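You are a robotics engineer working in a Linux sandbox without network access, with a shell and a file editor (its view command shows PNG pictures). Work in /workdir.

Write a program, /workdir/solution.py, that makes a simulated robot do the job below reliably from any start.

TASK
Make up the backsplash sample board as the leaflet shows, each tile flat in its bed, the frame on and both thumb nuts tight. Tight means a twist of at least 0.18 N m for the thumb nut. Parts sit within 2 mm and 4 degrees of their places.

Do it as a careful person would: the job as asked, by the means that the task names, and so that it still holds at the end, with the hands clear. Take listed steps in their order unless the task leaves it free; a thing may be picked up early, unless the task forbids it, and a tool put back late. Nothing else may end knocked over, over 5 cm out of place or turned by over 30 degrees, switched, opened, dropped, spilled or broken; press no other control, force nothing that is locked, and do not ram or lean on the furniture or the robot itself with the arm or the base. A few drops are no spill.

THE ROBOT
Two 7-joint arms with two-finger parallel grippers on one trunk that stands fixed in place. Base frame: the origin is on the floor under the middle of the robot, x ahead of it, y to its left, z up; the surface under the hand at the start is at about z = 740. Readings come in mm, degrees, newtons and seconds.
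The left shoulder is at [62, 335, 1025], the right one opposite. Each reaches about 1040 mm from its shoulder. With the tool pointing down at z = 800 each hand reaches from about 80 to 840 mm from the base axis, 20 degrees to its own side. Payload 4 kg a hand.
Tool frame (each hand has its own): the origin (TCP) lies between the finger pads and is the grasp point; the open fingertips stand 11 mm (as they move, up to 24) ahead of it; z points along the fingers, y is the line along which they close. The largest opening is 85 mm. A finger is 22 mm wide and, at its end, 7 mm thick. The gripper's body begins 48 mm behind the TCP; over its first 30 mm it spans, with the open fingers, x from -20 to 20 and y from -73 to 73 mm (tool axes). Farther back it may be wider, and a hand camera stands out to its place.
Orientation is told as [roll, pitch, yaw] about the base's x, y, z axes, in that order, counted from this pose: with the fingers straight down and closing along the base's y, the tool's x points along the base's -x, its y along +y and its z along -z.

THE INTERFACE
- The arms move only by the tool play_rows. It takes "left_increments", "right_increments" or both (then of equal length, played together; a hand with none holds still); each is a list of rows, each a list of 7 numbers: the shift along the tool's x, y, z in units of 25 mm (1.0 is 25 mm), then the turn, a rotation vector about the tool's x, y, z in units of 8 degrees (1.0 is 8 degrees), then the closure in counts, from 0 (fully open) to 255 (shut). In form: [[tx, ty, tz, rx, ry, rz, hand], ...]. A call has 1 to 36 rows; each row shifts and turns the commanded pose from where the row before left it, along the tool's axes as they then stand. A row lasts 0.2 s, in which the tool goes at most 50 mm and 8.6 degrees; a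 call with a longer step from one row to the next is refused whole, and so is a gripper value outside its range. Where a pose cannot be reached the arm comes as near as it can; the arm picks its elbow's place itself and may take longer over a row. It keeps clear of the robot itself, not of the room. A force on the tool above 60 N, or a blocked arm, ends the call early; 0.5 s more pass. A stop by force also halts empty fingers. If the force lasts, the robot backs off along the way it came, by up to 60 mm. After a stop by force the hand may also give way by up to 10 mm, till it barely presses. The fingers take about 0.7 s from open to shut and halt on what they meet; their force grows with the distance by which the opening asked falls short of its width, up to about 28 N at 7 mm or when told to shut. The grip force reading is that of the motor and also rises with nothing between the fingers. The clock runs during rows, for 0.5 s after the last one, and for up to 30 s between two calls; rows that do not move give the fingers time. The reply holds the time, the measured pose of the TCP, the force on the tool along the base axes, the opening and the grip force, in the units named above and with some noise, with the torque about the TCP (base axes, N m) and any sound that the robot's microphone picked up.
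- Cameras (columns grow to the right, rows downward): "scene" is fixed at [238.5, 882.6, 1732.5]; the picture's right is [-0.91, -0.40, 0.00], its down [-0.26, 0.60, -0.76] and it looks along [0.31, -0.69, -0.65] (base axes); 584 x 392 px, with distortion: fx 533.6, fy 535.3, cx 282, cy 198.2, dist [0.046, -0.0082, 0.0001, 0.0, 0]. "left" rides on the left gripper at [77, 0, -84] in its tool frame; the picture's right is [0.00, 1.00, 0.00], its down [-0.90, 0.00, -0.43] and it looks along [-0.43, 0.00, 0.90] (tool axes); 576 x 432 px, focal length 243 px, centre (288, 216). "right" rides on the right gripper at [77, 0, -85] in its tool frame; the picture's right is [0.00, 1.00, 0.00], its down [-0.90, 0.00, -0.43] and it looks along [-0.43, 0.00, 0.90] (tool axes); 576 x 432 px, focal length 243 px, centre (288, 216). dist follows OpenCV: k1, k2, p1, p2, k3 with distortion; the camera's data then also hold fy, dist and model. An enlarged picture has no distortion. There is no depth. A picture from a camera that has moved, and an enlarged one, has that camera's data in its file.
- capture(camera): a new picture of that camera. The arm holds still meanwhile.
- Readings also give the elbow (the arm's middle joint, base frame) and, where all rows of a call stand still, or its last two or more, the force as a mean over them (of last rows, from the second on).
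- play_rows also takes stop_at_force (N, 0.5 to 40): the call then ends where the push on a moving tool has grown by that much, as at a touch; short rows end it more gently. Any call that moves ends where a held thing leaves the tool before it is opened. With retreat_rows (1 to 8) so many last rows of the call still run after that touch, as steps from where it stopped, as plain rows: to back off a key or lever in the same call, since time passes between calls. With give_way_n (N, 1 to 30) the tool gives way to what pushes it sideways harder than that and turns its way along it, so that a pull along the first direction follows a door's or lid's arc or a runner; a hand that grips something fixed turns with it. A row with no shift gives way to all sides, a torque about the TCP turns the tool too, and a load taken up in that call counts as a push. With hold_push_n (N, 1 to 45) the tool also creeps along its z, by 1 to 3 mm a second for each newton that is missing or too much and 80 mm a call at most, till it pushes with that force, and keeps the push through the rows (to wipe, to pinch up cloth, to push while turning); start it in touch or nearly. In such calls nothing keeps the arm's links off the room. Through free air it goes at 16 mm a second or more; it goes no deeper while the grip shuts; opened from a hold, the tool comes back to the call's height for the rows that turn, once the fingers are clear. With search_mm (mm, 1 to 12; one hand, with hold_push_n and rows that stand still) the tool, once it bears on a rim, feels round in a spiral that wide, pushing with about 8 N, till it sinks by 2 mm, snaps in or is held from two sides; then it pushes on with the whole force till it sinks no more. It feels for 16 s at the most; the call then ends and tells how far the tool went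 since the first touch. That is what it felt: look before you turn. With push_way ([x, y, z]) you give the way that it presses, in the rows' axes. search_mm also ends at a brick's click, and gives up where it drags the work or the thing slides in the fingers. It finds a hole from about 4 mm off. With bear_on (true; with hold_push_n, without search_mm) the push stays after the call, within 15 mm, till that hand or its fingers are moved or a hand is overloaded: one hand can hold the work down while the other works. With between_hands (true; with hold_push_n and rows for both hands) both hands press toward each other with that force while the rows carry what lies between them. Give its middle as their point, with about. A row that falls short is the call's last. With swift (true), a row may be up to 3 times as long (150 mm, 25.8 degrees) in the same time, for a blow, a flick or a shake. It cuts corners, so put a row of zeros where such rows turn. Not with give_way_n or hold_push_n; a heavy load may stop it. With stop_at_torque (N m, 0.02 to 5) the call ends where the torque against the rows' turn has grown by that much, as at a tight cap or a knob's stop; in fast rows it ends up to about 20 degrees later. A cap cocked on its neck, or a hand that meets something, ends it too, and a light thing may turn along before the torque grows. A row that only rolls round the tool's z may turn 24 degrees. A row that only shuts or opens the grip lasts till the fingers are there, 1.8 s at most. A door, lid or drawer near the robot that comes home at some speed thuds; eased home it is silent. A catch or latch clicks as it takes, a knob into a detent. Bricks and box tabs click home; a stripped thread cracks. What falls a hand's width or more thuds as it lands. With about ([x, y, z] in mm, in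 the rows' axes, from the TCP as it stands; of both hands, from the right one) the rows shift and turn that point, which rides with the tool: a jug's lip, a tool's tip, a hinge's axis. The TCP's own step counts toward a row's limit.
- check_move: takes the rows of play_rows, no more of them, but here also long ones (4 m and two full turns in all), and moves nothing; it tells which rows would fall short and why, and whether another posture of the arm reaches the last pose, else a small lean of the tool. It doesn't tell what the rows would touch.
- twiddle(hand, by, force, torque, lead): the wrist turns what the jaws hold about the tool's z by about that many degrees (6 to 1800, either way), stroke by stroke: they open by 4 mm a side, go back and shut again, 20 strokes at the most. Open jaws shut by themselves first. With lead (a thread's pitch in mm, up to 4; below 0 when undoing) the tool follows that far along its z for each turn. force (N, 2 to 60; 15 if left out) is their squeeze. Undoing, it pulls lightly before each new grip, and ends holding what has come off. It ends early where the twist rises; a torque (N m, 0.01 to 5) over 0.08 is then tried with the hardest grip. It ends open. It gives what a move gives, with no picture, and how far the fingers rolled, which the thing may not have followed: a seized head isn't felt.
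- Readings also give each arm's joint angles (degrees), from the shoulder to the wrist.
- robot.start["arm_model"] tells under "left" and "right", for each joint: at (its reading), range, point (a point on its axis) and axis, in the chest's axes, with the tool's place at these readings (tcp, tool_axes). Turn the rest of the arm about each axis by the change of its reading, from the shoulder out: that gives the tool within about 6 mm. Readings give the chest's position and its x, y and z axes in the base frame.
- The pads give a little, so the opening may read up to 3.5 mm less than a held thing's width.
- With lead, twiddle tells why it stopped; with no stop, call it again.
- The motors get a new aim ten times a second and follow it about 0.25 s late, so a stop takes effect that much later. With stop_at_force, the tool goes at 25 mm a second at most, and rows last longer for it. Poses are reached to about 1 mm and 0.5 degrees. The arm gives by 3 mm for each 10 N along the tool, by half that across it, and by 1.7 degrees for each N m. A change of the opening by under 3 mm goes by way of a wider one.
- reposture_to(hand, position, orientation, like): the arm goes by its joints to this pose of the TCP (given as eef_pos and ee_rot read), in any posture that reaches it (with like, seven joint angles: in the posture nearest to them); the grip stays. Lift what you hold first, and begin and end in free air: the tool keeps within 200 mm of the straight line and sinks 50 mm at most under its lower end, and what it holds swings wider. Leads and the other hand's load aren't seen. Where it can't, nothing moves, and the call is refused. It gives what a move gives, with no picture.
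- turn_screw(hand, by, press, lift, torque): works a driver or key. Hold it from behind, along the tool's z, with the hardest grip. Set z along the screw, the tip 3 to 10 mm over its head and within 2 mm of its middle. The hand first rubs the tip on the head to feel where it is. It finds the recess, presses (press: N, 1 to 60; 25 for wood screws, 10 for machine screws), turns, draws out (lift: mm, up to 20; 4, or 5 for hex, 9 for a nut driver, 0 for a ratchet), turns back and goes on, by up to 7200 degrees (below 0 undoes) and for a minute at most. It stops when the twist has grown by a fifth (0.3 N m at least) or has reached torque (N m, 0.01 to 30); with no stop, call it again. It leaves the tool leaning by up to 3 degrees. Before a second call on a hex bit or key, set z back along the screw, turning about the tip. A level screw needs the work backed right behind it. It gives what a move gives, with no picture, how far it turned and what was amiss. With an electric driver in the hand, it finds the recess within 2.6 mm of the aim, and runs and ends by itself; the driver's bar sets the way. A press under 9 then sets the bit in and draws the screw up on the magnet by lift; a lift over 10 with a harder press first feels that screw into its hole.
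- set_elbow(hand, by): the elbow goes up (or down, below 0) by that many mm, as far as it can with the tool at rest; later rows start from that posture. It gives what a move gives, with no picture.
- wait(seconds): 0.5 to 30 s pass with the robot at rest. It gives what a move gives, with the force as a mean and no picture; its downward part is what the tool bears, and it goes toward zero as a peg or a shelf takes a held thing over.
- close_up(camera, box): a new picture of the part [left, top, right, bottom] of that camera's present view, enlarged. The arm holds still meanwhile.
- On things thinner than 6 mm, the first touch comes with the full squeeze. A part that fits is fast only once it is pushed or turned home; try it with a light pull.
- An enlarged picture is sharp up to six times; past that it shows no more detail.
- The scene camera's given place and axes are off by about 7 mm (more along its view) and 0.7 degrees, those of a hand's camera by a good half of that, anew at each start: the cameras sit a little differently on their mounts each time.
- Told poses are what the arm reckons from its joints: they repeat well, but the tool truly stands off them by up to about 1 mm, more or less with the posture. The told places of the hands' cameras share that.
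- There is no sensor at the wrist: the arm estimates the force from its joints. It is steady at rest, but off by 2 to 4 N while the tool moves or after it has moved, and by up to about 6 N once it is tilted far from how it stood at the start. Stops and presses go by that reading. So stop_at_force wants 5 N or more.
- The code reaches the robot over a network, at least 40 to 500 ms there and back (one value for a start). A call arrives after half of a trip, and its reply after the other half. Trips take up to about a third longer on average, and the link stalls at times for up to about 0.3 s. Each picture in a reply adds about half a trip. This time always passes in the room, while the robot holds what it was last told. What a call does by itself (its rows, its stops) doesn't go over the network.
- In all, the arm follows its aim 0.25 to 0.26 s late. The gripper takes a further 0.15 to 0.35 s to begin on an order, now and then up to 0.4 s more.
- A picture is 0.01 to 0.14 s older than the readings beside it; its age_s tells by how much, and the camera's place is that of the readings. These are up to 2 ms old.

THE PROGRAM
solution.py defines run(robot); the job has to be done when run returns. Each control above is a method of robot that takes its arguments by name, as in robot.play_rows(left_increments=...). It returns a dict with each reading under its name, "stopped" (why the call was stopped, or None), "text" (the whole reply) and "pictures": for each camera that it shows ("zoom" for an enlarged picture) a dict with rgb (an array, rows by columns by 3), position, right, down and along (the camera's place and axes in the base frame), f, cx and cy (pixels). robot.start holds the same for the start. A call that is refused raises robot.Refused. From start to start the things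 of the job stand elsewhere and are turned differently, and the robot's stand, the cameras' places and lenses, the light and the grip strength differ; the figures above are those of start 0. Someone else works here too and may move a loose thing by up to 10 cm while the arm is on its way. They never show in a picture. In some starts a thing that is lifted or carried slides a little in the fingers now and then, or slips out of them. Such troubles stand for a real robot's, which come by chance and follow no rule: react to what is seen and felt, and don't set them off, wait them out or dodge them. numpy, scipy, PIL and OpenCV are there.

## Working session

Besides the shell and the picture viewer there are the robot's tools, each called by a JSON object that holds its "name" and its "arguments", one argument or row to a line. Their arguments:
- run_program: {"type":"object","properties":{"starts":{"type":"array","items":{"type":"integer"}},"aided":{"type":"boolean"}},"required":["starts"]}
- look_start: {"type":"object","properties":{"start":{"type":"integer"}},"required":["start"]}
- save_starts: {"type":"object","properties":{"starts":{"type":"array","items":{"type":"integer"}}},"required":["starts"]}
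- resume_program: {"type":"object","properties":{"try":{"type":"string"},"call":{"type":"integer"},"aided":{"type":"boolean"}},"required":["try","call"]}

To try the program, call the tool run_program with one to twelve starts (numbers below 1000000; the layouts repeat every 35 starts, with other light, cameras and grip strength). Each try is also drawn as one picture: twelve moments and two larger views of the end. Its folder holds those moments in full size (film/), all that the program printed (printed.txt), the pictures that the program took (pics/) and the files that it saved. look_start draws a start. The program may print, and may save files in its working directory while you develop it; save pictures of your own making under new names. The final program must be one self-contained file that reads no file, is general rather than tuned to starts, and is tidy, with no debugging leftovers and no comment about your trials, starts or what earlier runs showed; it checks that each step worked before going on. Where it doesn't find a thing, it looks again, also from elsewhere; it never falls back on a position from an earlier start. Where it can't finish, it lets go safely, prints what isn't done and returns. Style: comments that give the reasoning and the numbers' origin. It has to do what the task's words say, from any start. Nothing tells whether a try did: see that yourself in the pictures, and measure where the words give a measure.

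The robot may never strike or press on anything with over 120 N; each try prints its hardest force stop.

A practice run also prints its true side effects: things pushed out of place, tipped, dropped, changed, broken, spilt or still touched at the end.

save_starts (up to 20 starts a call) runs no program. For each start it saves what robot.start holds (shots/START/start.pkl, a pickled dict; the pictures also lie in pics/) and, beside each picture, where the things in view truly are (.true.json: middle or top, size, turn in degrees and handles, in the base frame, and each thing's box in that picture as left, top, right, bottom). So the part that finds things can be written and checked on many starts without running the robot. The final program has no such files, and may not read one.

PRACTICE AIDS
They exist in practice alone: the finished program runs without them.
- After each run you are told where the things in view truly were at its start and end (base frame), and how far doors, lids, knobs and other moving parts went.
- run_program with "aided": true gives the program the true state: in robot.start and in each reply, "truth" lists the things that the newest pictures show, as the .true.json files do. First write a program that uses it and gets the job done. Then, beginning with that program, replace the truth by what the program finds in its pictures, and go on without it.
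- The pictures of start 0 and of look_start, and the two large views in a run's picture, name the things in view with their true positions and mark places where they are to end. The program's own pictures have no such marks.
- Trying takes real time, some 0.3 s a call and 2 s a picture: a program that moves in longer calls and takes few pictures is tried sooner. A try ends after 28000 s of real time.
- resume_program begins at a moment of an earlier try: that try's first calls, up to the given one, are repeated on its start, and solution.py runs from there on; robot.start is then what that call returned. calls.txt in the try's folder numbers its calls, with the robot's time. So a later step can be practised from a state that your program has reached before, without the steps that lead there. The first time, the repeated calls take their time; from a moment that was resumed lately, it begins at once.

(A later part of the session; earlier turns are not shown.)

```bash
cd /workdir && cat src/b_model.py src/c_edges.py
```

```text
# ---------------------------------------------------------------- the parts and the gripper
# Sizes are those of the kit, in mm. Board axes: x along its length, the red edge at -y, z up from its foot.

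TABLE = 740.0
THICK = 10.0                                       # of every tile
FLOOR, RIB, BEARER, STUD = 14.0, 18.0, 24.3, 44.0  # tops of the beds' floor, the ribs, the frame's bearers, the studs
STUD_X = 122.0
PLAY = 0.5                                         # between a tile and the ribs, on each side
SIZES = {"travertine": (100, 50), "slate": (64, 23), "short black": (40, 23), "long amber": (92, 23),
         "marble": (40, 23), "long black": (92, 23), "medium amber": (64, 23),
         "frame": (276, 190), "nut": (26, 26), "board": (280, 194)}
HEIGHTS = {"frame": 9.0, "nut": 14.0}
BAR_Y, BAR_WIDTH = 85.0, 20.0                      # the frame's long bars
# The leaflet's beds in its order, row by row towards the red edge: tile, x, y.
BEDS = [("travertine", -52, 54), ("travertine", 52, 54),
        ("slate", -70, 13.5), ("short black", -14, 13.5), ("long amber", 56, 13.5),
        ("marble", -82, -13.5), ("long black", -12, -13.5), ("medium amber", 70, -13.5),
        ("travertine", -52, -54), ("travertine", 52, -54)]
FRAME_STEP = ("frame", 0, 0)
STEPS = BEDS + [FRAME_STEP, ("nut", -STUD_X, 0), ("nut", STUD_X, 0)]


def home_of(step):
    """Where a step's part belongs, in the board's axes."""
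    kind, x, y = step
    return Pose([x, y, {"frame": BEARER, "nut": BEARER + HEIGHTS["frame"]}.get(kind, FLOOR)])


def tip_reach(opening):
    """How far the fingertips stand ahead of the TCP; they swing on an arc as the gripper shuts."""
    return float(np.interp(opening, [0, 11, 21, 28, 38, 52, 58, 72, 85], [24.3, 24.6, 24.3, 23.9, 22.8, 20.9, 19.6, 16.1, 11.2]))


def counts(opening):
    """The closure that gives this opening."""
    return int(round((85.8 - opening) / 0.339))


class Thing:
    """Something that lies on the table or the board; its pose is that of the middle of its underside."""

    def __init__(self, kind, pose, size=None):
        self.kind, self.pose = kind, pose
        self.size = np.array(SIZES[kind] if size is None else size, float)
        self.height = HEIGHTS.get(kind, THICK)
        self.width = BAR_WIDTH if kind == "frame" else self.size[1]

    @property
    def on_table(self):
        return self.pose.p[2] < TABLE + 3 and self.pose.tilt < 3

    @property
    def top(self):
        return self.outline(0, self.height)[:, 2].max()

    def outline(self, margin=0.0, z=0.0):
        """The corners, then the middles of the sides."""
        signs = np.array([[1, 1], [1, -1], [-1, -1], [-1, 1], [1, 0], [0, -1], [-1, 0], [0, 1]])
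        return self.pose(np.c_[signs * (self.size / 2 + margin), np.full(8, z)])

    def gap(self, other, shifts=(0, 0, 0)):
        """The room between two footprints (separating axes), with this one shifted; below zero they overlap."""
        axes = np.c_[self.pose.R[:2, :2], other.pose.R[:2, :2]]
        halves = np.abs(axes.T @ axes) @ np.r_[self.size, other.size] / 2
        return (np.abs((self.pose.p - other.pose.p + shifts)[..., :2] @ axes) - halves).max(-1)


class Block:
    """A box that may hide edges from a camera, given by its ends along the axes of a pose."""

    def __init__(self, pose, x, y, z):
        ends = np.array([x, y, z], float)
        self.pose, self.half = pose @ Pose(ends.mean(1)), np.abs(ends[:, 1] - ends[:, 0]) / 2

    def hides(self, eye, points):
        """Which points lie behind the box as seen from eye (slab test)."""
        back = self.pose.inverse()
        start = back(eye)
        rays = back(points) - start
        rays = np.where(np.abs(rays) < 1e-9, 1e-9, rays)
        a, b = (-self.half - start) / rays, (self.half - start) / rays
        enter, leave = np.minimum(a, b).max(-1), np.maximum(a, b).min(-1)
        return (enter < leave) & (enter < 0.995) & (leave > 0)


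def gripper_blocks(tool, opening, held=False):
    """Boxes round the palm and the finger links; a held thing shows right up to the pads."""
    half, tip = opening / 2, tip_reach(opening)
    inner = half - (0.3 if held else 1.0)
    blocks = [Block(tool, (-40, 40), (-42, 42), (-140, -46))]
    for s in (1, -1):
        blocks += [Block(tool, (-12.5, 12.5), (s * inner, s * (half + 9)), (tip - 42, tip + 1)),
                   Block(tool, (-16, 16), (s * (half + 4), s * (half + 22)), (tip - 60, tip - 12)),
                   Block(tool, (-21, 21), (s * 0.85 * half, s * (half + 38)), (-75, tip - 44)),
                   Block(tool, (-21, 21), (s * 0.5 * half, s * 76), (-75, -42))]
    return blocks


def part_blocks(kind, pose, margin=0.0):
    """Boxes round a part, or round what stands up from the board."""
    if kind == "board":
        return [block for s in (1, -1) for block in (Block(pose, (s * 108, s * 135.5), (-50.5, 50.5), (FLOOR, BEARER)),
                                                     Block(pose, (s * 118, s * 126), (-4, 4), (BEARER, STUD)))]
    x, y = np.array(SIZES[kind]) / 2 + margin
    z = (0, HEIGHTS.get(kind, THICK) + margin)
    if kind == "frame":
        return [block for s in (1, -1) for block in (Block(pose, (-x, x), (s * (75 - margin), s * y), z),
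                                                     Block(pose, (s * (98 - margin), s * x), (-y, y), z))]
    return [Block(pose, (-x, x), (-y, y), z)]


class Shape:
    """Short straight pieces of a thing's edges, in the thing's own axes.

    A rim is given by its section: the corners (outward, height) of the wall from the top face down.
    A white rim is known to be brighter than what lies beside it.
    """

    def __init__(self):
        self.pieces, self.white = [], []

    def piece(self, middle, half, out, section, white=False):
        corners = [middle + out * r + UP * z for r, z in section]
        faces = [UP] + [unit(out * (a[1] - b[1]) + UP * (b[0] - a[0])) for a, b in zip(section, section[1:])] + [-UP]
        for i, corner in enumerate(corners):
            self.pieces.append([corner, half, out, faces[i], faces[i + 1], corners[min(i + 1, len(corners) - 1)]])
            self.white.append(white)

    def frame(self, z):
        return self.rectangle((0, 0, z), SIZES["frame"], FRAME_SECTION).rectangle((0, 0, z), (196, 150), FRAME_SECTION, hole=True)

    def rectangle(self, middle, size, section, hole=False, white=False, piece=10.0, trim=2.0):
        for out in np.array([[1, 0, 0], [-1, 0, 0], [0, 1, 0], [0, -1, 0]]):
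            along = np.abs(np.cross(out, UP))
            run = along[:2] @ size - 2 * trim
            n = max(2, int(round(run / piece)))
            for i in range(n):
                self.piece(middle + out * np.r_[size, 0] / 2 + along * run * ((i + 0.5) / n - 0.5), along * run / n / 2,
                           -out if hole else out, section, white)
        return self

    def circle(self, diameter, section, n, hole=False):
        for angle in np.arange(n) * 360.0 / n:
            out = heading(angle)
            self.piece(out * diameter / 2, heading(angle + 90) * diameter / n, -out if hole else out, section)
        return self

    def done(self):
        self.points, self.halves, self.outs, self.upper, self.lower, self.nexts = np.array(self.pieces, float).transpose(1, 0, 2)
        self.white = np.array(self.white)
        self.on_top = self.upper[:, 2] > 0.999
        return self


TILE_SECTION = [(-0.92, THICK), (0, THICK - 1.1), (0, 1.2)]  # the edges are bevelled
RIB_SECTION = [(0, RIB), (-0.35, FLOOR)]
FRAME_SECTION = [(-0.5, 9), (0, 8.4), (-0.3, 0)]


def board_shape(laid=()):
    """What shows of the board: the ribs round the empty beds and the tiles in the others, or the frame once it is on."""
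    if FRAME_STEP in laid:
        return Shape().frame(BEARER).done()
    shape = Shape().rectangle((0, 0, 0), (213, 167), RIB_SECTION, white=True)
    for bed in BEDS:
        kind, x, y = bed
        if bed in laid:
            shape.rectangle((x, y, FLOOR), SIZES[kind], TILE_SECTION[:2])
        else:
            shape.rectangle((x, y, 0), np.add(SIZES[kind], 2 * PLAY), RIB_SECTION, hole=True, white=True, trim=3)
    return shape.done()


GRID = board_shape()
SHAPES = {kind: Shape().rectangle((0, 0, 0), SIZES[kind], TILE_SECTION, piece=5).done() for kind, _, _ in BEDS}
SHAPES["frame"] = Shape().frame(0).done()
SHAPES["nut"] = Shape().circle(24, [(0, 14)], 24).circle(6.6, [(0, 14)], 12, hole=True).done()  # inside the knurling


# ---------------------------------------------------------------- measuring a pose by its edges

def contrast(slope):
    """The size of a change of colour; a change of hue counts more than one of brightness, which shadows cause too."""
    grey = slope.mean(-1)
    return np.sqrt(grey ** 2 + 2 * ((slope - grey[..., None]) ** 2).sum(-1))


class Profiles:
    """How strongly the picture changes across each visible piece of a shape, near where it is expected."""

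    def __init__(self, view, pose, shape, reach, blocks=(), held=False):
        points, halves, outs = pose(shape.points), shape.halves @ pose.R.T, shape.outs @ pose.R.T
        eye = view.camera.p
        upper, lower = (((eye - points) * (face @ pose.R.T)).sum(1) > 0 for face in (shape.upper, shape.lower))
        uv = view.project(points)
        along = (view.project(points + halves) - view.project(points - halves)) / 2
        normal = along[:, ::-1] * [1, -1] / np.maximum(np.linalg.norm(along, axis=1, keepdims=True), 1e-6)
        normal *= np.sign(((view.project(points + outs) - uv) * normal).sum(1))[:, None]
        # A crease that lies within 2.5 pixels of the next edge cannot be told from it.
        crease = upper & lower
        seen = upper & ~(crease & (((view.project(pose(shape.nexts)) - uv) * normal).sum(1) < 2.5))
        seen &= view.inside(uv - along, 4) & view.inside(uv + along, 4)
        for block in list(blocks) + gripper_blocks(view.tool, view.opening, held):
            seen &= ~(block.hides(eye, points - halves) | block.hides(eye, points + halves))
        self.view, self.index = view, np.flatnonzero(seen)
        if not seen.any():
            return
        self.local, self.uv, self.normal, self.crease = shape.points[seen], uv[seen], normal[seen], crease[seen]
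        self.scale = view.f / view.camera.inverse()(points[seen])[:, 2]
        self.step = 0.5 if reach * self.scale.max() < 30 else 1.0
        half = int(np.ceil((reach * self.scale.max() + 3) / self.step))
        self.offsets = np.arange(-half, half + 1) * self.step
        lines = self.uv[:, None] + along[seen][:, None] * np.linspace(-1, 1, 9)[None, :, None]
        grid = (lines[:, :, None] + self.normal[:, None, None] * self.offsets[None, None, :, None]).astype(np.float32)
        colours = cv2.remap(view.tones, grid.reshape(-1, len(self.offsets), 2), None, cv2.INTER_LINEAR,
                            borderMode=cv2.BORDER_REPLICATE).reshape(len(self.uv), 9, -1, 3).mean(1)
        slope = np.gradient(colours, self.step, axis=1)
        self.change = np.where(shape.white[seen, None], np.maximum(-slope.mean(2), 0), contrast(slope))

    def shift(self, pose, camera=None):
        """How many pixels each piece lies outside where it was expected, for another pose."""
        return ((self.view.project(pose(self.local), camera) - self.uv) * self.normal).sum(1)

    def rates(self, pose):
        return np.array([self.shift(pose.nudged(q * 0.1)) - self.shift(pose) for q in np.eye(6)]).T * 10

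    def peaks(self, reach):
        """The strongest edge within reach of each piece: its offset in pixels and its weight."""
        near = np.abs(self.offsets) <= np.maximum(reach * self.scale, 1.3)[:, None]
        k = np.clip(np.where(near, self.change, -1).argmax(1), 1, len(self.offsets) - 2)
        a, b, c = (self.change[np.arange(len(k)), k + i] for i in (-1, 0, 1))
        found = (b >= a) & (b >= c) & (b > 1.5)
        offset = self.offsets[k] + self.step * np.clip(0.5 * (a - c) / np.minimum(a - 2 * b + c, -1e-6), -1, 1)
        return offset, found * np.minimum(1, b / 8) ** 0.5 * np.where(self.crease, 0.7, 1.0)


def profiles(views, pose, shape, reach, blocks=(), held=False):
    return [p for p in (Profiles(view, pose, shape, reach, blocks, held) for view in views) if len(p.index)]


def search(views, pose, shape, spread, blocks=(), held=False):
    """The pose within +-spread (mm, degrees) at which the edges fit best: a swarm of trials, coarse to fine."""
    spread = np.maximum(np.array(spread, float), 1e-3)
    radius = np.linalg.norm(shape.points[:, :2], axis=1).max()
    reach = np.linalg.norm(spread[:3]) + np.radians(np.linalg.norm(spread[3:] * [0.4, 0.6, 1])) * radius
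    seen = profiles(views, pose, shape, reach, blocks, held)
    if not seen:
        return pose
    rates = [p.rates(pose) for p in seen]
    moves = np.concatenate([r / p.scale[:, None] for r, p in zip(rates, seen)])
    random = np.random.default_rng(0)
    trials = random.uniform(-spread, spread, (8000, 6))
    blur = max(reach / 12, 0.3)
    while True:
        score = np.zeros(len(trials), np.float32)
        for p, rate in zip(seen, rates):
            width = blur * np.median(p.scale) / p.step
            strength = np.sqrt(p.change).astype(np.float32) * np.where(p.crease, 0.55, 1.0).astype(np.float32)[:, None]
            strength = cv2.GaussianBlur(cv2.dilate(strength, np.ones((1, 2 * int(width / 2) + 1))), (0, 1), max(0.5, 0.7 * width))
            columns = np.clip(np.rint(trials @ rate.T / p.step).astype(int) + len(p.offsets) // 2, 0, len(p.offsets) - 1)
            score += strength[np.arange(len(strength)), columns].sum(1)
        score *= 1 - 0.01 * ((trials / spread) ** 2).sum(1)
        best = trials[np.argsort(-score)[:60]]
        if blur < 0.16:
            return pose.nudged(best[0])
        cloud = np.linalg.cholesky(np.linalg.inv(moves.T @ moves / len(moves) / (0.6 * blur) ** 2 + np.diag((spread / 3) ** -2.0)))
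        trials = np.clip(np.r_[best, np.repeat(best, 40, 0) + random.normal(size=(2400, 6)) @ cloud.T], -spread, spread)
        blur *= 0.6


class Fit:
    """A measured pose; support is the share of the visible outline that agrees with it, sides that of its worst side."""

    def __init__(self, pose, support=0.0, count=0, sigma=None, sides=0.0):
        self.pose, self.support, self.count, self.sides = pose, support, count, sides
        self.sigma = np.full(6, np.inf) if sigma is None else sigma

    @property
    def merit(self):
        """For comparing fits of one shape in the same pictures."""
        return self.count * np.sqrt(self.support)


def refine(views, pose, shape, freedom, blocks=(), held=False, expected=None):
    """Least-squares pose from the edges; freedom gives the spread allowed about the expected pose."""
    freedom = np.maximum(np.array(freedom, float), 1e-3)
    expected = expected or pose
    for reach in (0.6, 0.45, 0.4):
        seen = profiles(views, pose, shape, reach, blocks, held)
        if not seen:
            return Fit(pose)
        offset, weight = (np.concatenate(column) for column in zip(*[p.peaks(reach) for p in seen]))
        scale = np.concatenate([p.scale for p in seen])
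        noise = np.hypot(0.3, 0.05 * scale)
        rates = np.concatenate([p.rates(pose) for p in seen])
        q, pull = np.zeros(6), pose.offset_to(expected)
        for width in (4, 3, 2, 2):
            trust = (weight / noise) ** 2 / (1 + ((offset - rates @ q) / noise / width) ** 2) ** 2
            normal = rates.T @ (rates * trust[:, None]) + np.diag(freedom ** -2.0)
            q = np.linalg.solve(normal, rates.T @ (trust * offset) + pull / freedom ** 2)
        pose = pose.nudged(q)
    good = (weight > 0.3) & (np.abs(offset - rates @ q) < np.maximum(0.9, 0.25 * scale))
    outline = ~np.concatenate([p.crease for p in seen])
    outs = np.concatenate([shape.outs[p.index] for p in seen])
    sides = [(outs @ heading(a) > 0.7) for a in (0, 90, 180, 270)]
    shares = [min(1.0, good[side].sum() / (side & outline).sum()) for side in sides if (side & outline).sum() > 1]
    return Fit(pose, float(good[outline].mean()) if outline.any() else 0.0, int(good.sum()),
               np.sqrt(np.diag(np.linalg.inv(normal))), min(shares, default=0.0))


def locate(views, pose, shape, spread, blocks=(), held=False):
    spread = np.array(spread, float)
    found = search(views, pose, shape, spread, blocks, held)
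    if np.abs(pose.offset_to(found)).max() > 2.5:
        found = search(views, found, shape, np.minimum(spread, 2.0), blocks, held)
    return refine(views, found, shape, spread * 0.7, blocks, held, expected=pose)


def fit_mount(views, board, blocks):
    """The camera's true place on the hand, and the board's, from views of the ribs at several turns."""
    mount = MOUNT
    for spread in ((16, 16, 16, 1.2, 1.2, 3), (2.5, 2.5, 3, 0.6, 0.6, 0.8)):
        marks = []
        for view in views:
            view.camera = view.tool @ mount
            fit = locate([view], board, GRID, spread, blocks)
            if fit.support > 0.5:
                marks += [(p, *p.peaks(0.6)) for p in profiles([view], fit.pose, GRID, 0.6, blocks)]
        if len(marks) < 2:
            break

        def misses(q):
            pose, fixed = board.nudged(np.r_[q[:2], 0, 0, 0, q[2]]), MOUNT.nudged(q[3:])
            # The last terms hold the mount to the errors that the robot's data allow it.
            return np.concatenate([((p.shift(pose, p.view.tool @ fixed) - offset) * weight / p.scale)[weight > 0]
                                   for p, offset, weight in marks] + [q[3:] / [4, 4, 6, 0.4, 0.4, 0.4] * 2])

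        q = least_squares(misses, np.zeros(9), loss="soft_l1", f_scale=0.5).x
        mount, board, miss = MOUNT.nudged(q[3:]), board.nudged(np.r_[q[:2], 0, 0, 0, q[2]]), np.median(np.abs(misses(q)))
    if len(marks) < len(views) or miss > 0.6:
        raise Trouble("the views of the board do not agree")
    return mount, board
```

```bash
cd /workdir && cat src/d_survey.py src/e_plan.py
```

```text
# ---------------------------------------------------------------- finding the parts on the table

CELL = 2.0                          # mm; about what the survey pictures resolve
CORNER = np.array([420.0, -880.0])  # the map covers all that the arms can reach in front of the robot
CELLS = (320, 880)
BINS = 16                           # directions in which edges are told apart
# Each material beside the grey table, which cancels the light and the camera's cast:
# log of the brightness ratio and its tolerance, log of the red/blue ratio and its tolerance.
LOOKS = {"frame": (-0.8, 0.6, 0.45, 0.4), "travertine": (0.25, 0.2, 0.27, 0.15), "amber": (-0.7, 0.35, 1.17, 0.35),
         "black": (-1.35, 0.45, -0.05, 0.25), "marble": (0.35, 0.25, 0.1, 0.15), "nut": (-0.3, 1.0, 1.3, 0.9),
         "slate": (-0.1, 0.2, -0.12, 0.1)}


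def material(kind):
    return kind.split()[-1]


def cell_of(points):
    index = np.rint((np.asarray(points)[..., :2] - CORNER) / CELL).astype(int)
    return np.clip(index[..., 0], 0, CELLS[0] - 1), np.clip(index[..., 1], 0, CELLS[1] - 1)


def convex_cover(rows, columns):
    hull = cv2.convexHull(np.c_[columns, rows].astype(np.int32))
    return cv2.fillConvexPoly(np.zeros(CELLS, np.uint8), hull, 1) > 0


def footprint(thing, margin=0.0):
    return convex_cover(*cell_of(thing.outline(margin)))


class Plan:
    """The survey pictures joined into one view from above, true to scale at the height z."""

    def __init__(self, views, z):
        self.z = z
        places = np.dstack([CORNER + CELL * np.stack(np.indices(CELLS), -1), np.full(CELLS, z)])
        self.rgb = np.zeros(CELLS + (3,), np.float32)
        self.source = np.full(CELLS, -1)
        slopes = np.zeros((2,) + self.rgb.shape, np.float32)
        nearest = np.full(CELLS, np.inf)
        for number, view in enumerate(views):
            uv = view.project(places).astype(np.float32)
            off = np.where(view.inside(uv, 4), gap_xy(places, view.middle_at(z)), np.inf)
            taken = off < nearest
            for block in gripper_blocks(view.tool, view.opening):
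                taken[taken] = ~block.hides(view.camera.p, places[taken])
            nearest[taken], self.source[taken] = off[taken], number
            self.rgb[taken] = cv2.remap(view.rgb, uv, None, cv2.INTER_LINEAR)[taken]
            # Slopes are taken picture by picture, so that the seams make no edges.
            slopes[:, taken] = np.array(np.gradient(cv2.remap(view.tones, uv, None, cv2.INTER_LINEAR), axis=(0, 1)))[:, taken]
        change = np.array([contrast(slopes[0] * np.float32(np.cos(a)) + slopes[1] * np.float32(np.sin(a)))
                           for a in np.arange(BINS) * np.pi / BINS])
        strongest = change.max(0)
        # An edge counts up to 1, mostly in its own direction, and may lie a cell or two off.
        self.edges = [cv2.blur(cv2.dilate(c / (c + 5) * (c / (strongest + 1e-3)) ** 4, np.ones((3, 3))), (3, 3)) for c in change]
        # Plain ground: stretches without edges that are larger than the largest tile (1250 cells).
        smooth = ((cv2.blur(strongest, (3, 3)) < 3) & (self.source >= 0)).astype(np.uint8)
        _, self.patches, stats, _ = cv2.connectedComponentsWithStats(cv2.morphologyEx(smooth, cv2.MORPH_OPEN, np.ones((3, 3))),
                                                                     connectivity=4)
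        self.plain = (stats[:, cv2.CC_STAT_AREA] > 1500)[self.patches] & (self.patches > 0)
        self.plain_cells = np.argwhere(self.plain[::3, ::3]) * 3

    def match(self, shape, yaws, spared):
        """For each cell, how well the shape's top outline fits there, and at which yaw.

        The worst side weighs most, except that so many sides are spared.
        """
        pad = 100
        edges = [np.pad(edge, pad) for edge in self.edges]
        points, outs = shape.points[shape.on_top], shape.outs[shape.on_top]
        facing = np.arctan2(outs[:, 1], outs[:, 0])
        side_of = np.rint(facing / (np.pi / 2)).astype(int) % 4
        best, turn = np.zeros(CELLS, np.float32), np.zeros(CELLS, np.float32)
        for yaw in yaws:
            sides = np.zeros((4,) + CELLS, np.float32)
            steps = np.rint(points @ rot_z(yaw).T / CELL).astype(int) + pad
            bins = np.rint((facing + np.radians(yaw)) / np.pi * BINS).astype(int) % BINS
            for (i, j, _), k, side in zip(steps, bins, side_of):
                sides[side] += edges[k][i:i + CELLS[0], j:j + CELLS[1]]
            sides /= np.bincount(side_of).astype(np.float32)[:, None, None]
            score = np.sqrt(np.maximum(sides.mean(0) * (np.sort(sides, 0)[spared] if spared else sides.min(0)), 0))
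            turn[score > best] = yaw
            best = np.maximum(best, score)
        return cv2.blur(best, (3, 3)), turn

    def candidates(self, shape, yaws, most, within=True, spared=0):
        """The best separate matches, as (score, pose of the shape)."""
        score, turn = self.match(shape, yaws, spared)
        score *= within
        found = []
        for _ in range(most):
            i, j = np.unravel_index(score.argmax(), CELLS)
            place = np.r_[CORNER + CELL * np.array([i, j]), self.z - shape.points[:, 2].max()]
            found.append((float(score[i, j]), flat(place, turn[i, j])))
            cv2.circle(score, (int(j), int(i)), 8, 0, -1)
        return found

    def unlikeness(self, thing):
        """How far the face of a supposed part is from its material's colour, and from being even."""
        face = footprint(thing, -4) & (self.source >= 0)
        if thing.kind == "frame":
            face &= ~footprint(Thing("opening", thing.pose, (204, 158)))
        if face.sum() < 10 or not len(self.plain_cells):
            return 1.0
        source = np.bincount(self.source[face]).argmax()
        colours = np.log(self.rgb[face & (self.source == source)] + 4)
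        away = np.linalg.norm(self.plain_cells - cell_of(thing.pose.p), axis=1) + 200 * (self.source[tuple(self.plain_cells.T)] != source)
        ground = np.log(np.median(self.rgb[tuple(self.plain_cells[np.argsort(away)[:200]].T)], 0) + 4)
        colour = np.median(colours, 0)
        uneven = np.percentile(np.abs(colours - colour).max(1), 70)
        light, light_range, warmth, warmth_range = LOOKS[material(thing.kind)]
        colour -= ground
        return (0.05 * ((colour.mean() - light) / light_range) ** 2 + 0.05 * ((colour[0] - colour[2] - warmth) / warmth_range) ** 2
                + 0.3 * max(0.0, uneven - (0.5 if thing.kind == "nut" else 0.2)))

    def rated(self, kind, within, spared=0):
        """Supposed parts of a kind with their ratings."""
        yaws = [0] if kind == "nut" else range(0, 180, 2 if kind == "frame" else 4)
        things = [(score, Thing(kind, pose)) for score, pose in self.candidates(SHAPES[kind], yaws, 50, within, spared)]
        return [(score - self.unlikeness(thing), thing) for score, thing in things if score > 0.4]

    def table_top(self, things):
        """The bare table and what lies under the things: the plain ground that reaches in between them."""
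        between = convex_cover(*cell_of(np.concatenate([thing.outline(-12) for thing in things])))
        top = np.isin(self.patches, np.unique(self.patches[between & self.plain]))
        # In deep shade the table's end may not show, so nothing beyond the outermost things counts.
        hull = convex_cover(*np.nonzero((top | between) & between.any(0)))
        for thing in things:
            top |= footprint(thing, 20)  # with its shadow
        return (cv2.morphologyEx(top.astype(np.uint8), cv2.MORPH_CLOSE, np.ones((9, 9))) > 0) & hull


def find_parts(views, board, kinds, known, within, doubts):
    """Parts of these kinds that lie on the table beside the known ones, and the table top.

    doubts are supposed parts that a close look did not bear out.
    """
    found = []
    plan = Plan(views, TABLE + THICK)
    # Parts lie on plain ground, which rules out the leaflet's pictures and the clutter beyond.
    within = within & (cv2.blur(plan.plain.astype(np.float32), (71, 71)) > 0.1) & ~footprint(board)
    for kind in sorted(set(kinds), key=lambda kind: (list(LOOKS).index(material(kind)), -SIZES[kind][0])):
        apart = [board] + [other for other in known if other.on_table or material(other.kind) == material(kind)]
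        # The leaflet stands at the back and pictures the parts, so what lies far back counts for less.
        rated = [(rating - doubt_of(thing, doubts) - 0.002 * max(0.0, thing.pose.p[0] - 900), thing)
                 for rating, thing in plan.rated(kind, within)]
        for rating, thing in sorted(rated, key=lambda pair: -pair[0]):
            # True parts rate 0.55 to 0.85, chance likenesses in the room mostly under 0.4.
            if (rating > 0.45 and kinds.count(kind) > sum(other.kind == kind for other in found)
                    and all(thing.gap(other) > -5 for other in found + apart if other.kind != "frame")):
                found.append(thing)
    return known + found, Plan(views, TABLE).table_top(known + found + [board])


def doubt_of(thing, doubts):
    return 0.1 * sum(doubt.kind == thing.kind and gap_xy(doubt.pose.p, thing.pose.p) < 6 for doubt in doubts)


def locate_leaning(views, thing, reach):
    """Fit a part that may lean on others. The search holds for small turns only, so it sets out from several leans."""
    most = 5 if thing.kind == "frame" else 12
    leans = [(0, 0), (1.5, 0), (-1.5, 0), (0, 1), (0, -1)]
    spread = (reach, reach, 8, most, 0.7 * most, 0 if thing.kind == "nut" else 0.6 * most)
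    lift = Pose(UP * thing.height)
    starts = [(thing.pose @ lift).nudged([0, 0, 0, most * x, most * y, 0]) @ lift.inverse() for x, y in leans]
    best = max((locate(views, start, SHAPES[thing.kind], spread) for start in starts), key=lambda fit: fit.merit)
    return max(best, locate(views, best.pose, SHAPES[thing.kind], np.multiply(spread, 0.4)), key=lambda fit: fit.merit)


def find_dropped(views, lost, others, doubts):
    """A part that fell near its last known pose, on whatever lay there; None if it does not show."""
    near = footprint(Thing("near", lost.pose.at(TABLE), (220, 220)))
    alike = [other for other in others if material(other.kind) == material(lost.kind)]
    guesses = []
    for height in (2, 12, 22, 32):
        plan = Plan(views[:1], TABLE + height + lost.height)
        # It may touch a part of its own colour, so one side need not show.
        rated = [(rating - doubt_of(thing, doubts), thing) for rating, thing in plan.rated(lost.kind, near, spared=1)
                 if not any(covers(other, thing) for other in alike)]
        guesses += [(plan.unlikeness(thing), thing) for _, thing in sorted(rated, key=lambda pair: -pair[0])[:2]]
    found = []
    for unlikeness, guess in guesses:
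        fit = locate_leaning(views, guess, 12 if lost.kind == "frame" else 6)
        thing = Thing(lost.kind, fit.pose)
        if thing.outline()[:, 2].min() > TABLE - 4 and not any(covers(other, thing) for other in alike):
            found.append((fit.support - unlikeness - doubt_of(thing, doubts), thing))
    rating, thing = max(found, key=lambda pair: pair[0], default=(0, None))
    return thing if rating > 0.4 else None


def covers(other, thing):
    """Whether a supposed part is no more than a piece of another one's face."""
    corners = np.abs(other.pose.inverse()(thing.outline()[:4]))
    return (corners < np.r_[other.size / 2 + 5, 9]).all()


# ---------------------------------------------------------------- planning: reach and room

# Shoulder to wrist is 735 mm with the arm straight, and the wrist is up to 135 mm above the shoulder.
REACH = 705.0        # level distance from the shoulder at which the fingers can still stand upright
TIP_TO_WRIST = 333.0
MOST_LEAN = 50.0     # beyond it the gripper's body would come near the table
WINDOW = 112.0       # the last joint has room to spare at tool yaws within this of 180
FINGER_WIDTH, FINGER_THICK = 22.0, 7.0
SPARE = 5.0          # between each open finger and the part
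OVERHANG = 30.0      # the most by which the board may pass the table's edge: every press then still lands over the table
# Plans are compared by their effort, in mm of sliding; picking up and putting down a part counts as much as 100.
HANDLING = 100.0


def in_reach(hand, points, spare=0.0):
    return gap_xy(points, hand.shoulder) <= REACH - spare


def wrist_yaws(yaw):
    """The tool yaws that the wrist allows for a grip along yaw, the more relaxed one first."""
    yaws = [y for y in (yaw % 180, yaw % 180 + 180) if abs(y - 180) <= WINDOW]
    return sorted(yaws, key=lambda y: abs(y - 180))


def grips_on(kind):
    """Where a part may be gripped, in its own axes; the fingers close along y."""
    if kind == "frame":
        return [flat([x, y, 0], 0) for x in (0, 25, -25) for y in (BAR_Y, -BAR_Y)]
    return [flat([0, 0, 0], yaw) for yaw in (range(0, 180, 30) if kind == "nut" else [0])]


def jaws(part, grip):
    """The footprint of the open fingers round a part."""
    return Thing("jaws", part.pose @ grip, (FINGER_WIDTH + 2, part.width + 2 * (SPARE + FINGER_THICK)))


def crowded(part, other, shifts, spare=0.0):
    """Whether the shifted part would lie too near the other for being put down and picked up again."""
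    fingers = jaws(part, grips_on(part.kind)[0])
    return (part.gap(other, shifts) < 9 + spare) | (fingers.gap(other, shifts) < 6 + spare)


def level_shifts(most, step):
    ticks = np.arange(-most, most + 1, step)
    return np.array([[x, y, 0.0] for x in ticks for y in ticks])


def swept(thing, shift):
    """The footprints that a thing passes through."""
    shares = np.linspace(0, 1, 2 + int(np.linalg.norm(shift) / 15))
    return [Thing(thing.kind, thing.pose.shifted(share * shift)) for share in shares]


def pressing_pose(hand, part):
    """Shut fingertips that bear on a part with their near edge, leaning out as far as the arm's length asks."""
    spots = [[0, BAR_Y, 0], [0, -BAR_Y, 0], [108, 0, 0], [-108, 0, 0]] if part.kind == "frame" else [[0, 0, 0]]
    point = min(part.pose(spots), key=lambda spot: gap_xy(spot, hand.shoulder)) + UP * part.height
    out = at_height(point - hand.shoulder, 0)
    lean = np.degrees(np.arcsin(np.clip((np.linalg.norm(out) - REACH + 5) / TIP_TO_WRIST, 0, 1)))
    axes = tool_axes(azimuth(out) + 180, np.cross(unit(out), UP) * np.clip(lean, 8, MOST_LEAN))
    return Pose(point - axes @ [-FINGER_WIDTH / 2, 0, tip_reach(0)], axes)


class Layout:
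    """What lies where, and where things can go. Plans name the loose parts that are in their way."""

    def __init__(self, hands):
        self.hands = hands
        self.board = None
        self.parts = []
        self.cramped = []  # places beside which the fingers did not get down to the table
        self.top = np.zeros(CELLS, bool)
        self.room = None

    def known_ground(self):
        """Where parts may be: anywhere at first, later within 100 mm of the table top seen so far."""
        return True if self.room is None else self.room > -100

    def add_table(self, top):
        self.top |= top
        inside, outside = (cv2.distanceTransform(m.astype(np.uint8), cv2.DIST_L2, 5) for m in (self.top, ~self.top))
        self.room = CELL * (inside - outside)

    def edge_room(self, thing, shifts):
        """How far the shifted thing stays from the table's edge and from the fixed things on it."""
        return self.room[cell_of(thing.outline() + np.asarray(shifts)[..., None, :])].min(-1)

    def around(self, thing):
        """The others that lie on the table."""
        return [other for other in [self.board] + self.parts if other is not thing and other.on_table]

    def reaching(self, point):
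        """The hands that reach a point, the nearer one first; if neither does, the nearer one."""
        hands = sorted(self.hands, key=lambda hand: gap_xy(point, hand.shoulder))
        return [hand for hand in hands if in_reach(hand, point)] or hands[:1]

    def grip_free(self, part, grip, hand, shifts=(0, 0, 0), spare=0.0):
        fingers = jaws(part, grip)
        # The straight arm has some 10 mm more to give, which will do for a part that has dropped on others.
        free = in_reach(hand, fingers.pose.p + shifts, 3 * spare if part.on_table else 3 * spare - 10)
        for other in self.around(part) if part.on_table else []:
            # The board is taller than the fingers' slim ends.
            free = free & (fingers.gap(other, shifts) > spare + (4 if other is self.board else 0))
        for place in self.cramped:
            free = free & (gap_xy(fingers.pose.p + shifts, place) > 5 + 2 * spare)
        return free

    def free_grips(self, part, hand):
        return [grip for grip in grips_on(part.kind) if self.grip_free(part, grip, hand)]

    def able(self, part):
        """The hands that can grip a part as it lies."""
        return [hand for hand in self.reaching(part.pose.p) if self.free_grips(part, hand)]

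    def in_way(self, thing, shifts):
        """For each of the others, whether it lies in the way of each straight slide."""
        ways = np.linspace(0.1, 1, 10)[:, None, None] * shifts
        return {other: thing.gap(other, ways).min(0) < min(8, thing.gap(other) - 1) for other in self.around(thing)}

    def cheapest(self, effort, blocked, what):
        """The index of the best choice, and the parts in its way; those that cannot be gripped are more work."""
        for other, mask in blocked.items():
            work = {"board": np.inf, "frame": 10}.get(other.kind) or (1 if self.able(other) else 2.5)
            effort = effort + np.where(mask, work * HANDLING, 0)
        if not np.isfinite(effort).any():
            raise Trouble(f"there is no room {what}")
        best = int(effort.argmin())
        return best, [other for other, mask in blocked.items() if mask[best]]

    def plan_slide(self, part, takers, keep_clear):
        """A hand and a shift that draw the part out of the way and to where it can be gripped, at best by a taker."""
        def can_take(hands):
            free = [[self.grip_free(part, grip, hand, shifts, 4) for grip in grips_on(part.kind)] for hand in hands]
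            return np.any(np.all(np.array(free)[:, :2], 1) if part.kind == "frame" else np.any(free, 1), 0)

        def beyond(places):
            return np.maximum(np.min([gap_xy(places, hand.shoulder) for hand in self.hands], 0) - REACH, 0)

        shifts = level_shifts(320, 10)
        shifts = shifts[(self.edge_room(part, shifts) > (0 if part.kind == "frame" else 8)) & shifts.any(1)]
        # A slide that ends where the part cannot be gripped is good for clearing the way or for coming nearer.
        left = beyond(part.pose.p + shifts)
        partway = np.where(bool(keep_clear) | (left < beyond(part.pose.p) - 15), 4 * HANDLING + 4 * left, np.inf)
        effort = np.linalg.norm(shifts, axis=1) + np.select([can_take(takers), can_take(self.hands)], [0, HANDLING], partway)
        for share in (0.25, 0.5, 0.75):
            effort[self.edge_room(part, share * shifts) < -10] += 2 * HANDLING
        for zone in keep_clear:
            effort[part.gap(zone, shifts) < 16] = np.inf
        efforts = []
        for hand in self.hands:
            tool = pressing_pose(hand, part)
            wrist = tool.p - (TIP_TO_WRIST - tip_reach(0)) * tool.R[:, 2]
            efforts.append(np.where(in_reach(hand, wrist, -10) & in_reach(hand, wrist + shifts, -5), effort + 3 * tool.tilt, np.inf))
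        best, blockers = self.cheapest(np.min(efforts, 0), self.in_way(part, shifts), f"to slide the {part.kind}")
        return self.hands[np.argmin(efforts, 0)[best]], shifts[best], blockers

    def spots(self, kind, hands, spare=0.0):
        """Where on the table all these hands reach a part: for each of six turns, the part and its places."""
        places = level_shifts(700, 10)
        places = places[np.all([in_reach(hand, places, 8 + spare) for hand in hands], 0) & (places[:, 0] > CORNER[0])]
        trials = [Thing(kind, flat(UP * TABLE, self.board.pose.yaw + turn)) for turn in range(0, 180, 30)]
        return [(trial, places[self.edge_room(trial, places) > 3]) for trial in trials]

    def plan_place(self, part, hands, takers, keep_clear):
        """A pose on the table at which all these hands can grip the part, and at best one of the takers too."""
        poses, efforts, blocked = [], [], {other: [] for other in self.around(part)}
        for trial, places in self.spots(part.kind, hands):
            effort = 0.1 * (gap_xy(places, part.pose.p) + abs(wrap(trial.pose.yaw - part.pose.yaw, 180)))
            effort += HANDLING / 3 * ~np.any([in_reach(taker, places, 8) for taker in takers], 0)
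            for zone in keep_clear:
                effort[crowded(trial, zone, places, 6)] = np.inf
            for place in self.cramped:
                effort[gap_xy(places, place) < 20] = np.inf
            for other, masks in blocked.items():
                masks.append(crowded(trial, other, places))
                effort += 0.2 * HANDLING * crowded(trial, other, places, 8)
            poses += [trial.pose.shifted(place) for place in places]
            efforts.append(effort)
        blocked = {other: np.concatenate(masks) for other, masks in blocked.items()}
        best, blockers = self.cheapest(np.concatenate(efforts), blocked, f"to put the {part.kind} down")
        return poses[best], blockers

    def board_effort(self, steps, shifts, spare):
        """What these steps take in hand-overs with the board so shifted; infinite if one of them cannot be done."""
        def reached(hands, points):
            return np.any([in_reach(hand, p + shifts, spare) for p in self.board.pose(points) for hand in hands], 0)

        effort = np.zeros(len(shifts))
        for step in steps:
            owners = [self.reaching(part.pose.p) for part in self.parts if part.kind == step[0]]
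            if step == FRAME_STEP:
                for hands in owners:
                    effort[~reached(hands[:1], [grip.p for grip in grips_on("frame")[:2]])] = np.inf
                continue
            effort[~reached(self.hands, [home_of(step).p])] = np.inf
            effort += HANDLING * np.any([~reached(hands, [home_of(step).p]) for hands in owners], 0)
        # A hand-over needs a spot that both hands reach, which the board may cover.
        asking = np.flatnonzero(np.isfinite(effort) & (effort > 0))
        largest = max((step[0] for step in steps if step != FRAME_STEP), key=lambda kind: SIZES[kind][0], default="nut")
        covered = [crowded(trial, self.board, places[:, None] - shifts[asking], spare / 2).all(0)
                   for trial, places in self.spots(largest, self.hands, spare / 2)]
        effort[asking[np.all(covered, 0)]] = np.inf
        return effort

    def plan_board(self, steps):
        """The best shift of the board for these steps, or None if they can be done as it lies."""
        if np.isfinite(self.board_effort(steps, np.zeros((1, 3)), 0)[0]):
            return None, []
        shifts = level_shifts(320, 8)
        # The map stops some 5 mm short of the table's real edge.
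        over = -5 - self.edge_room(self.board, shifts)
        shifts, over = shifts[over < OVERHANG], np.maximum(over[over < OVERHANG], 0)
        effort = 2 * np.linalg.norm(shifts, axis=1) + 8 * over + 0.7 * self.board_effort(steps, shifts, 12)
        best, blockers = self.cheapest(effort, self.in_way(self.board, shifts), "to bring the board within reach")
        return shifts[best], blockers
```

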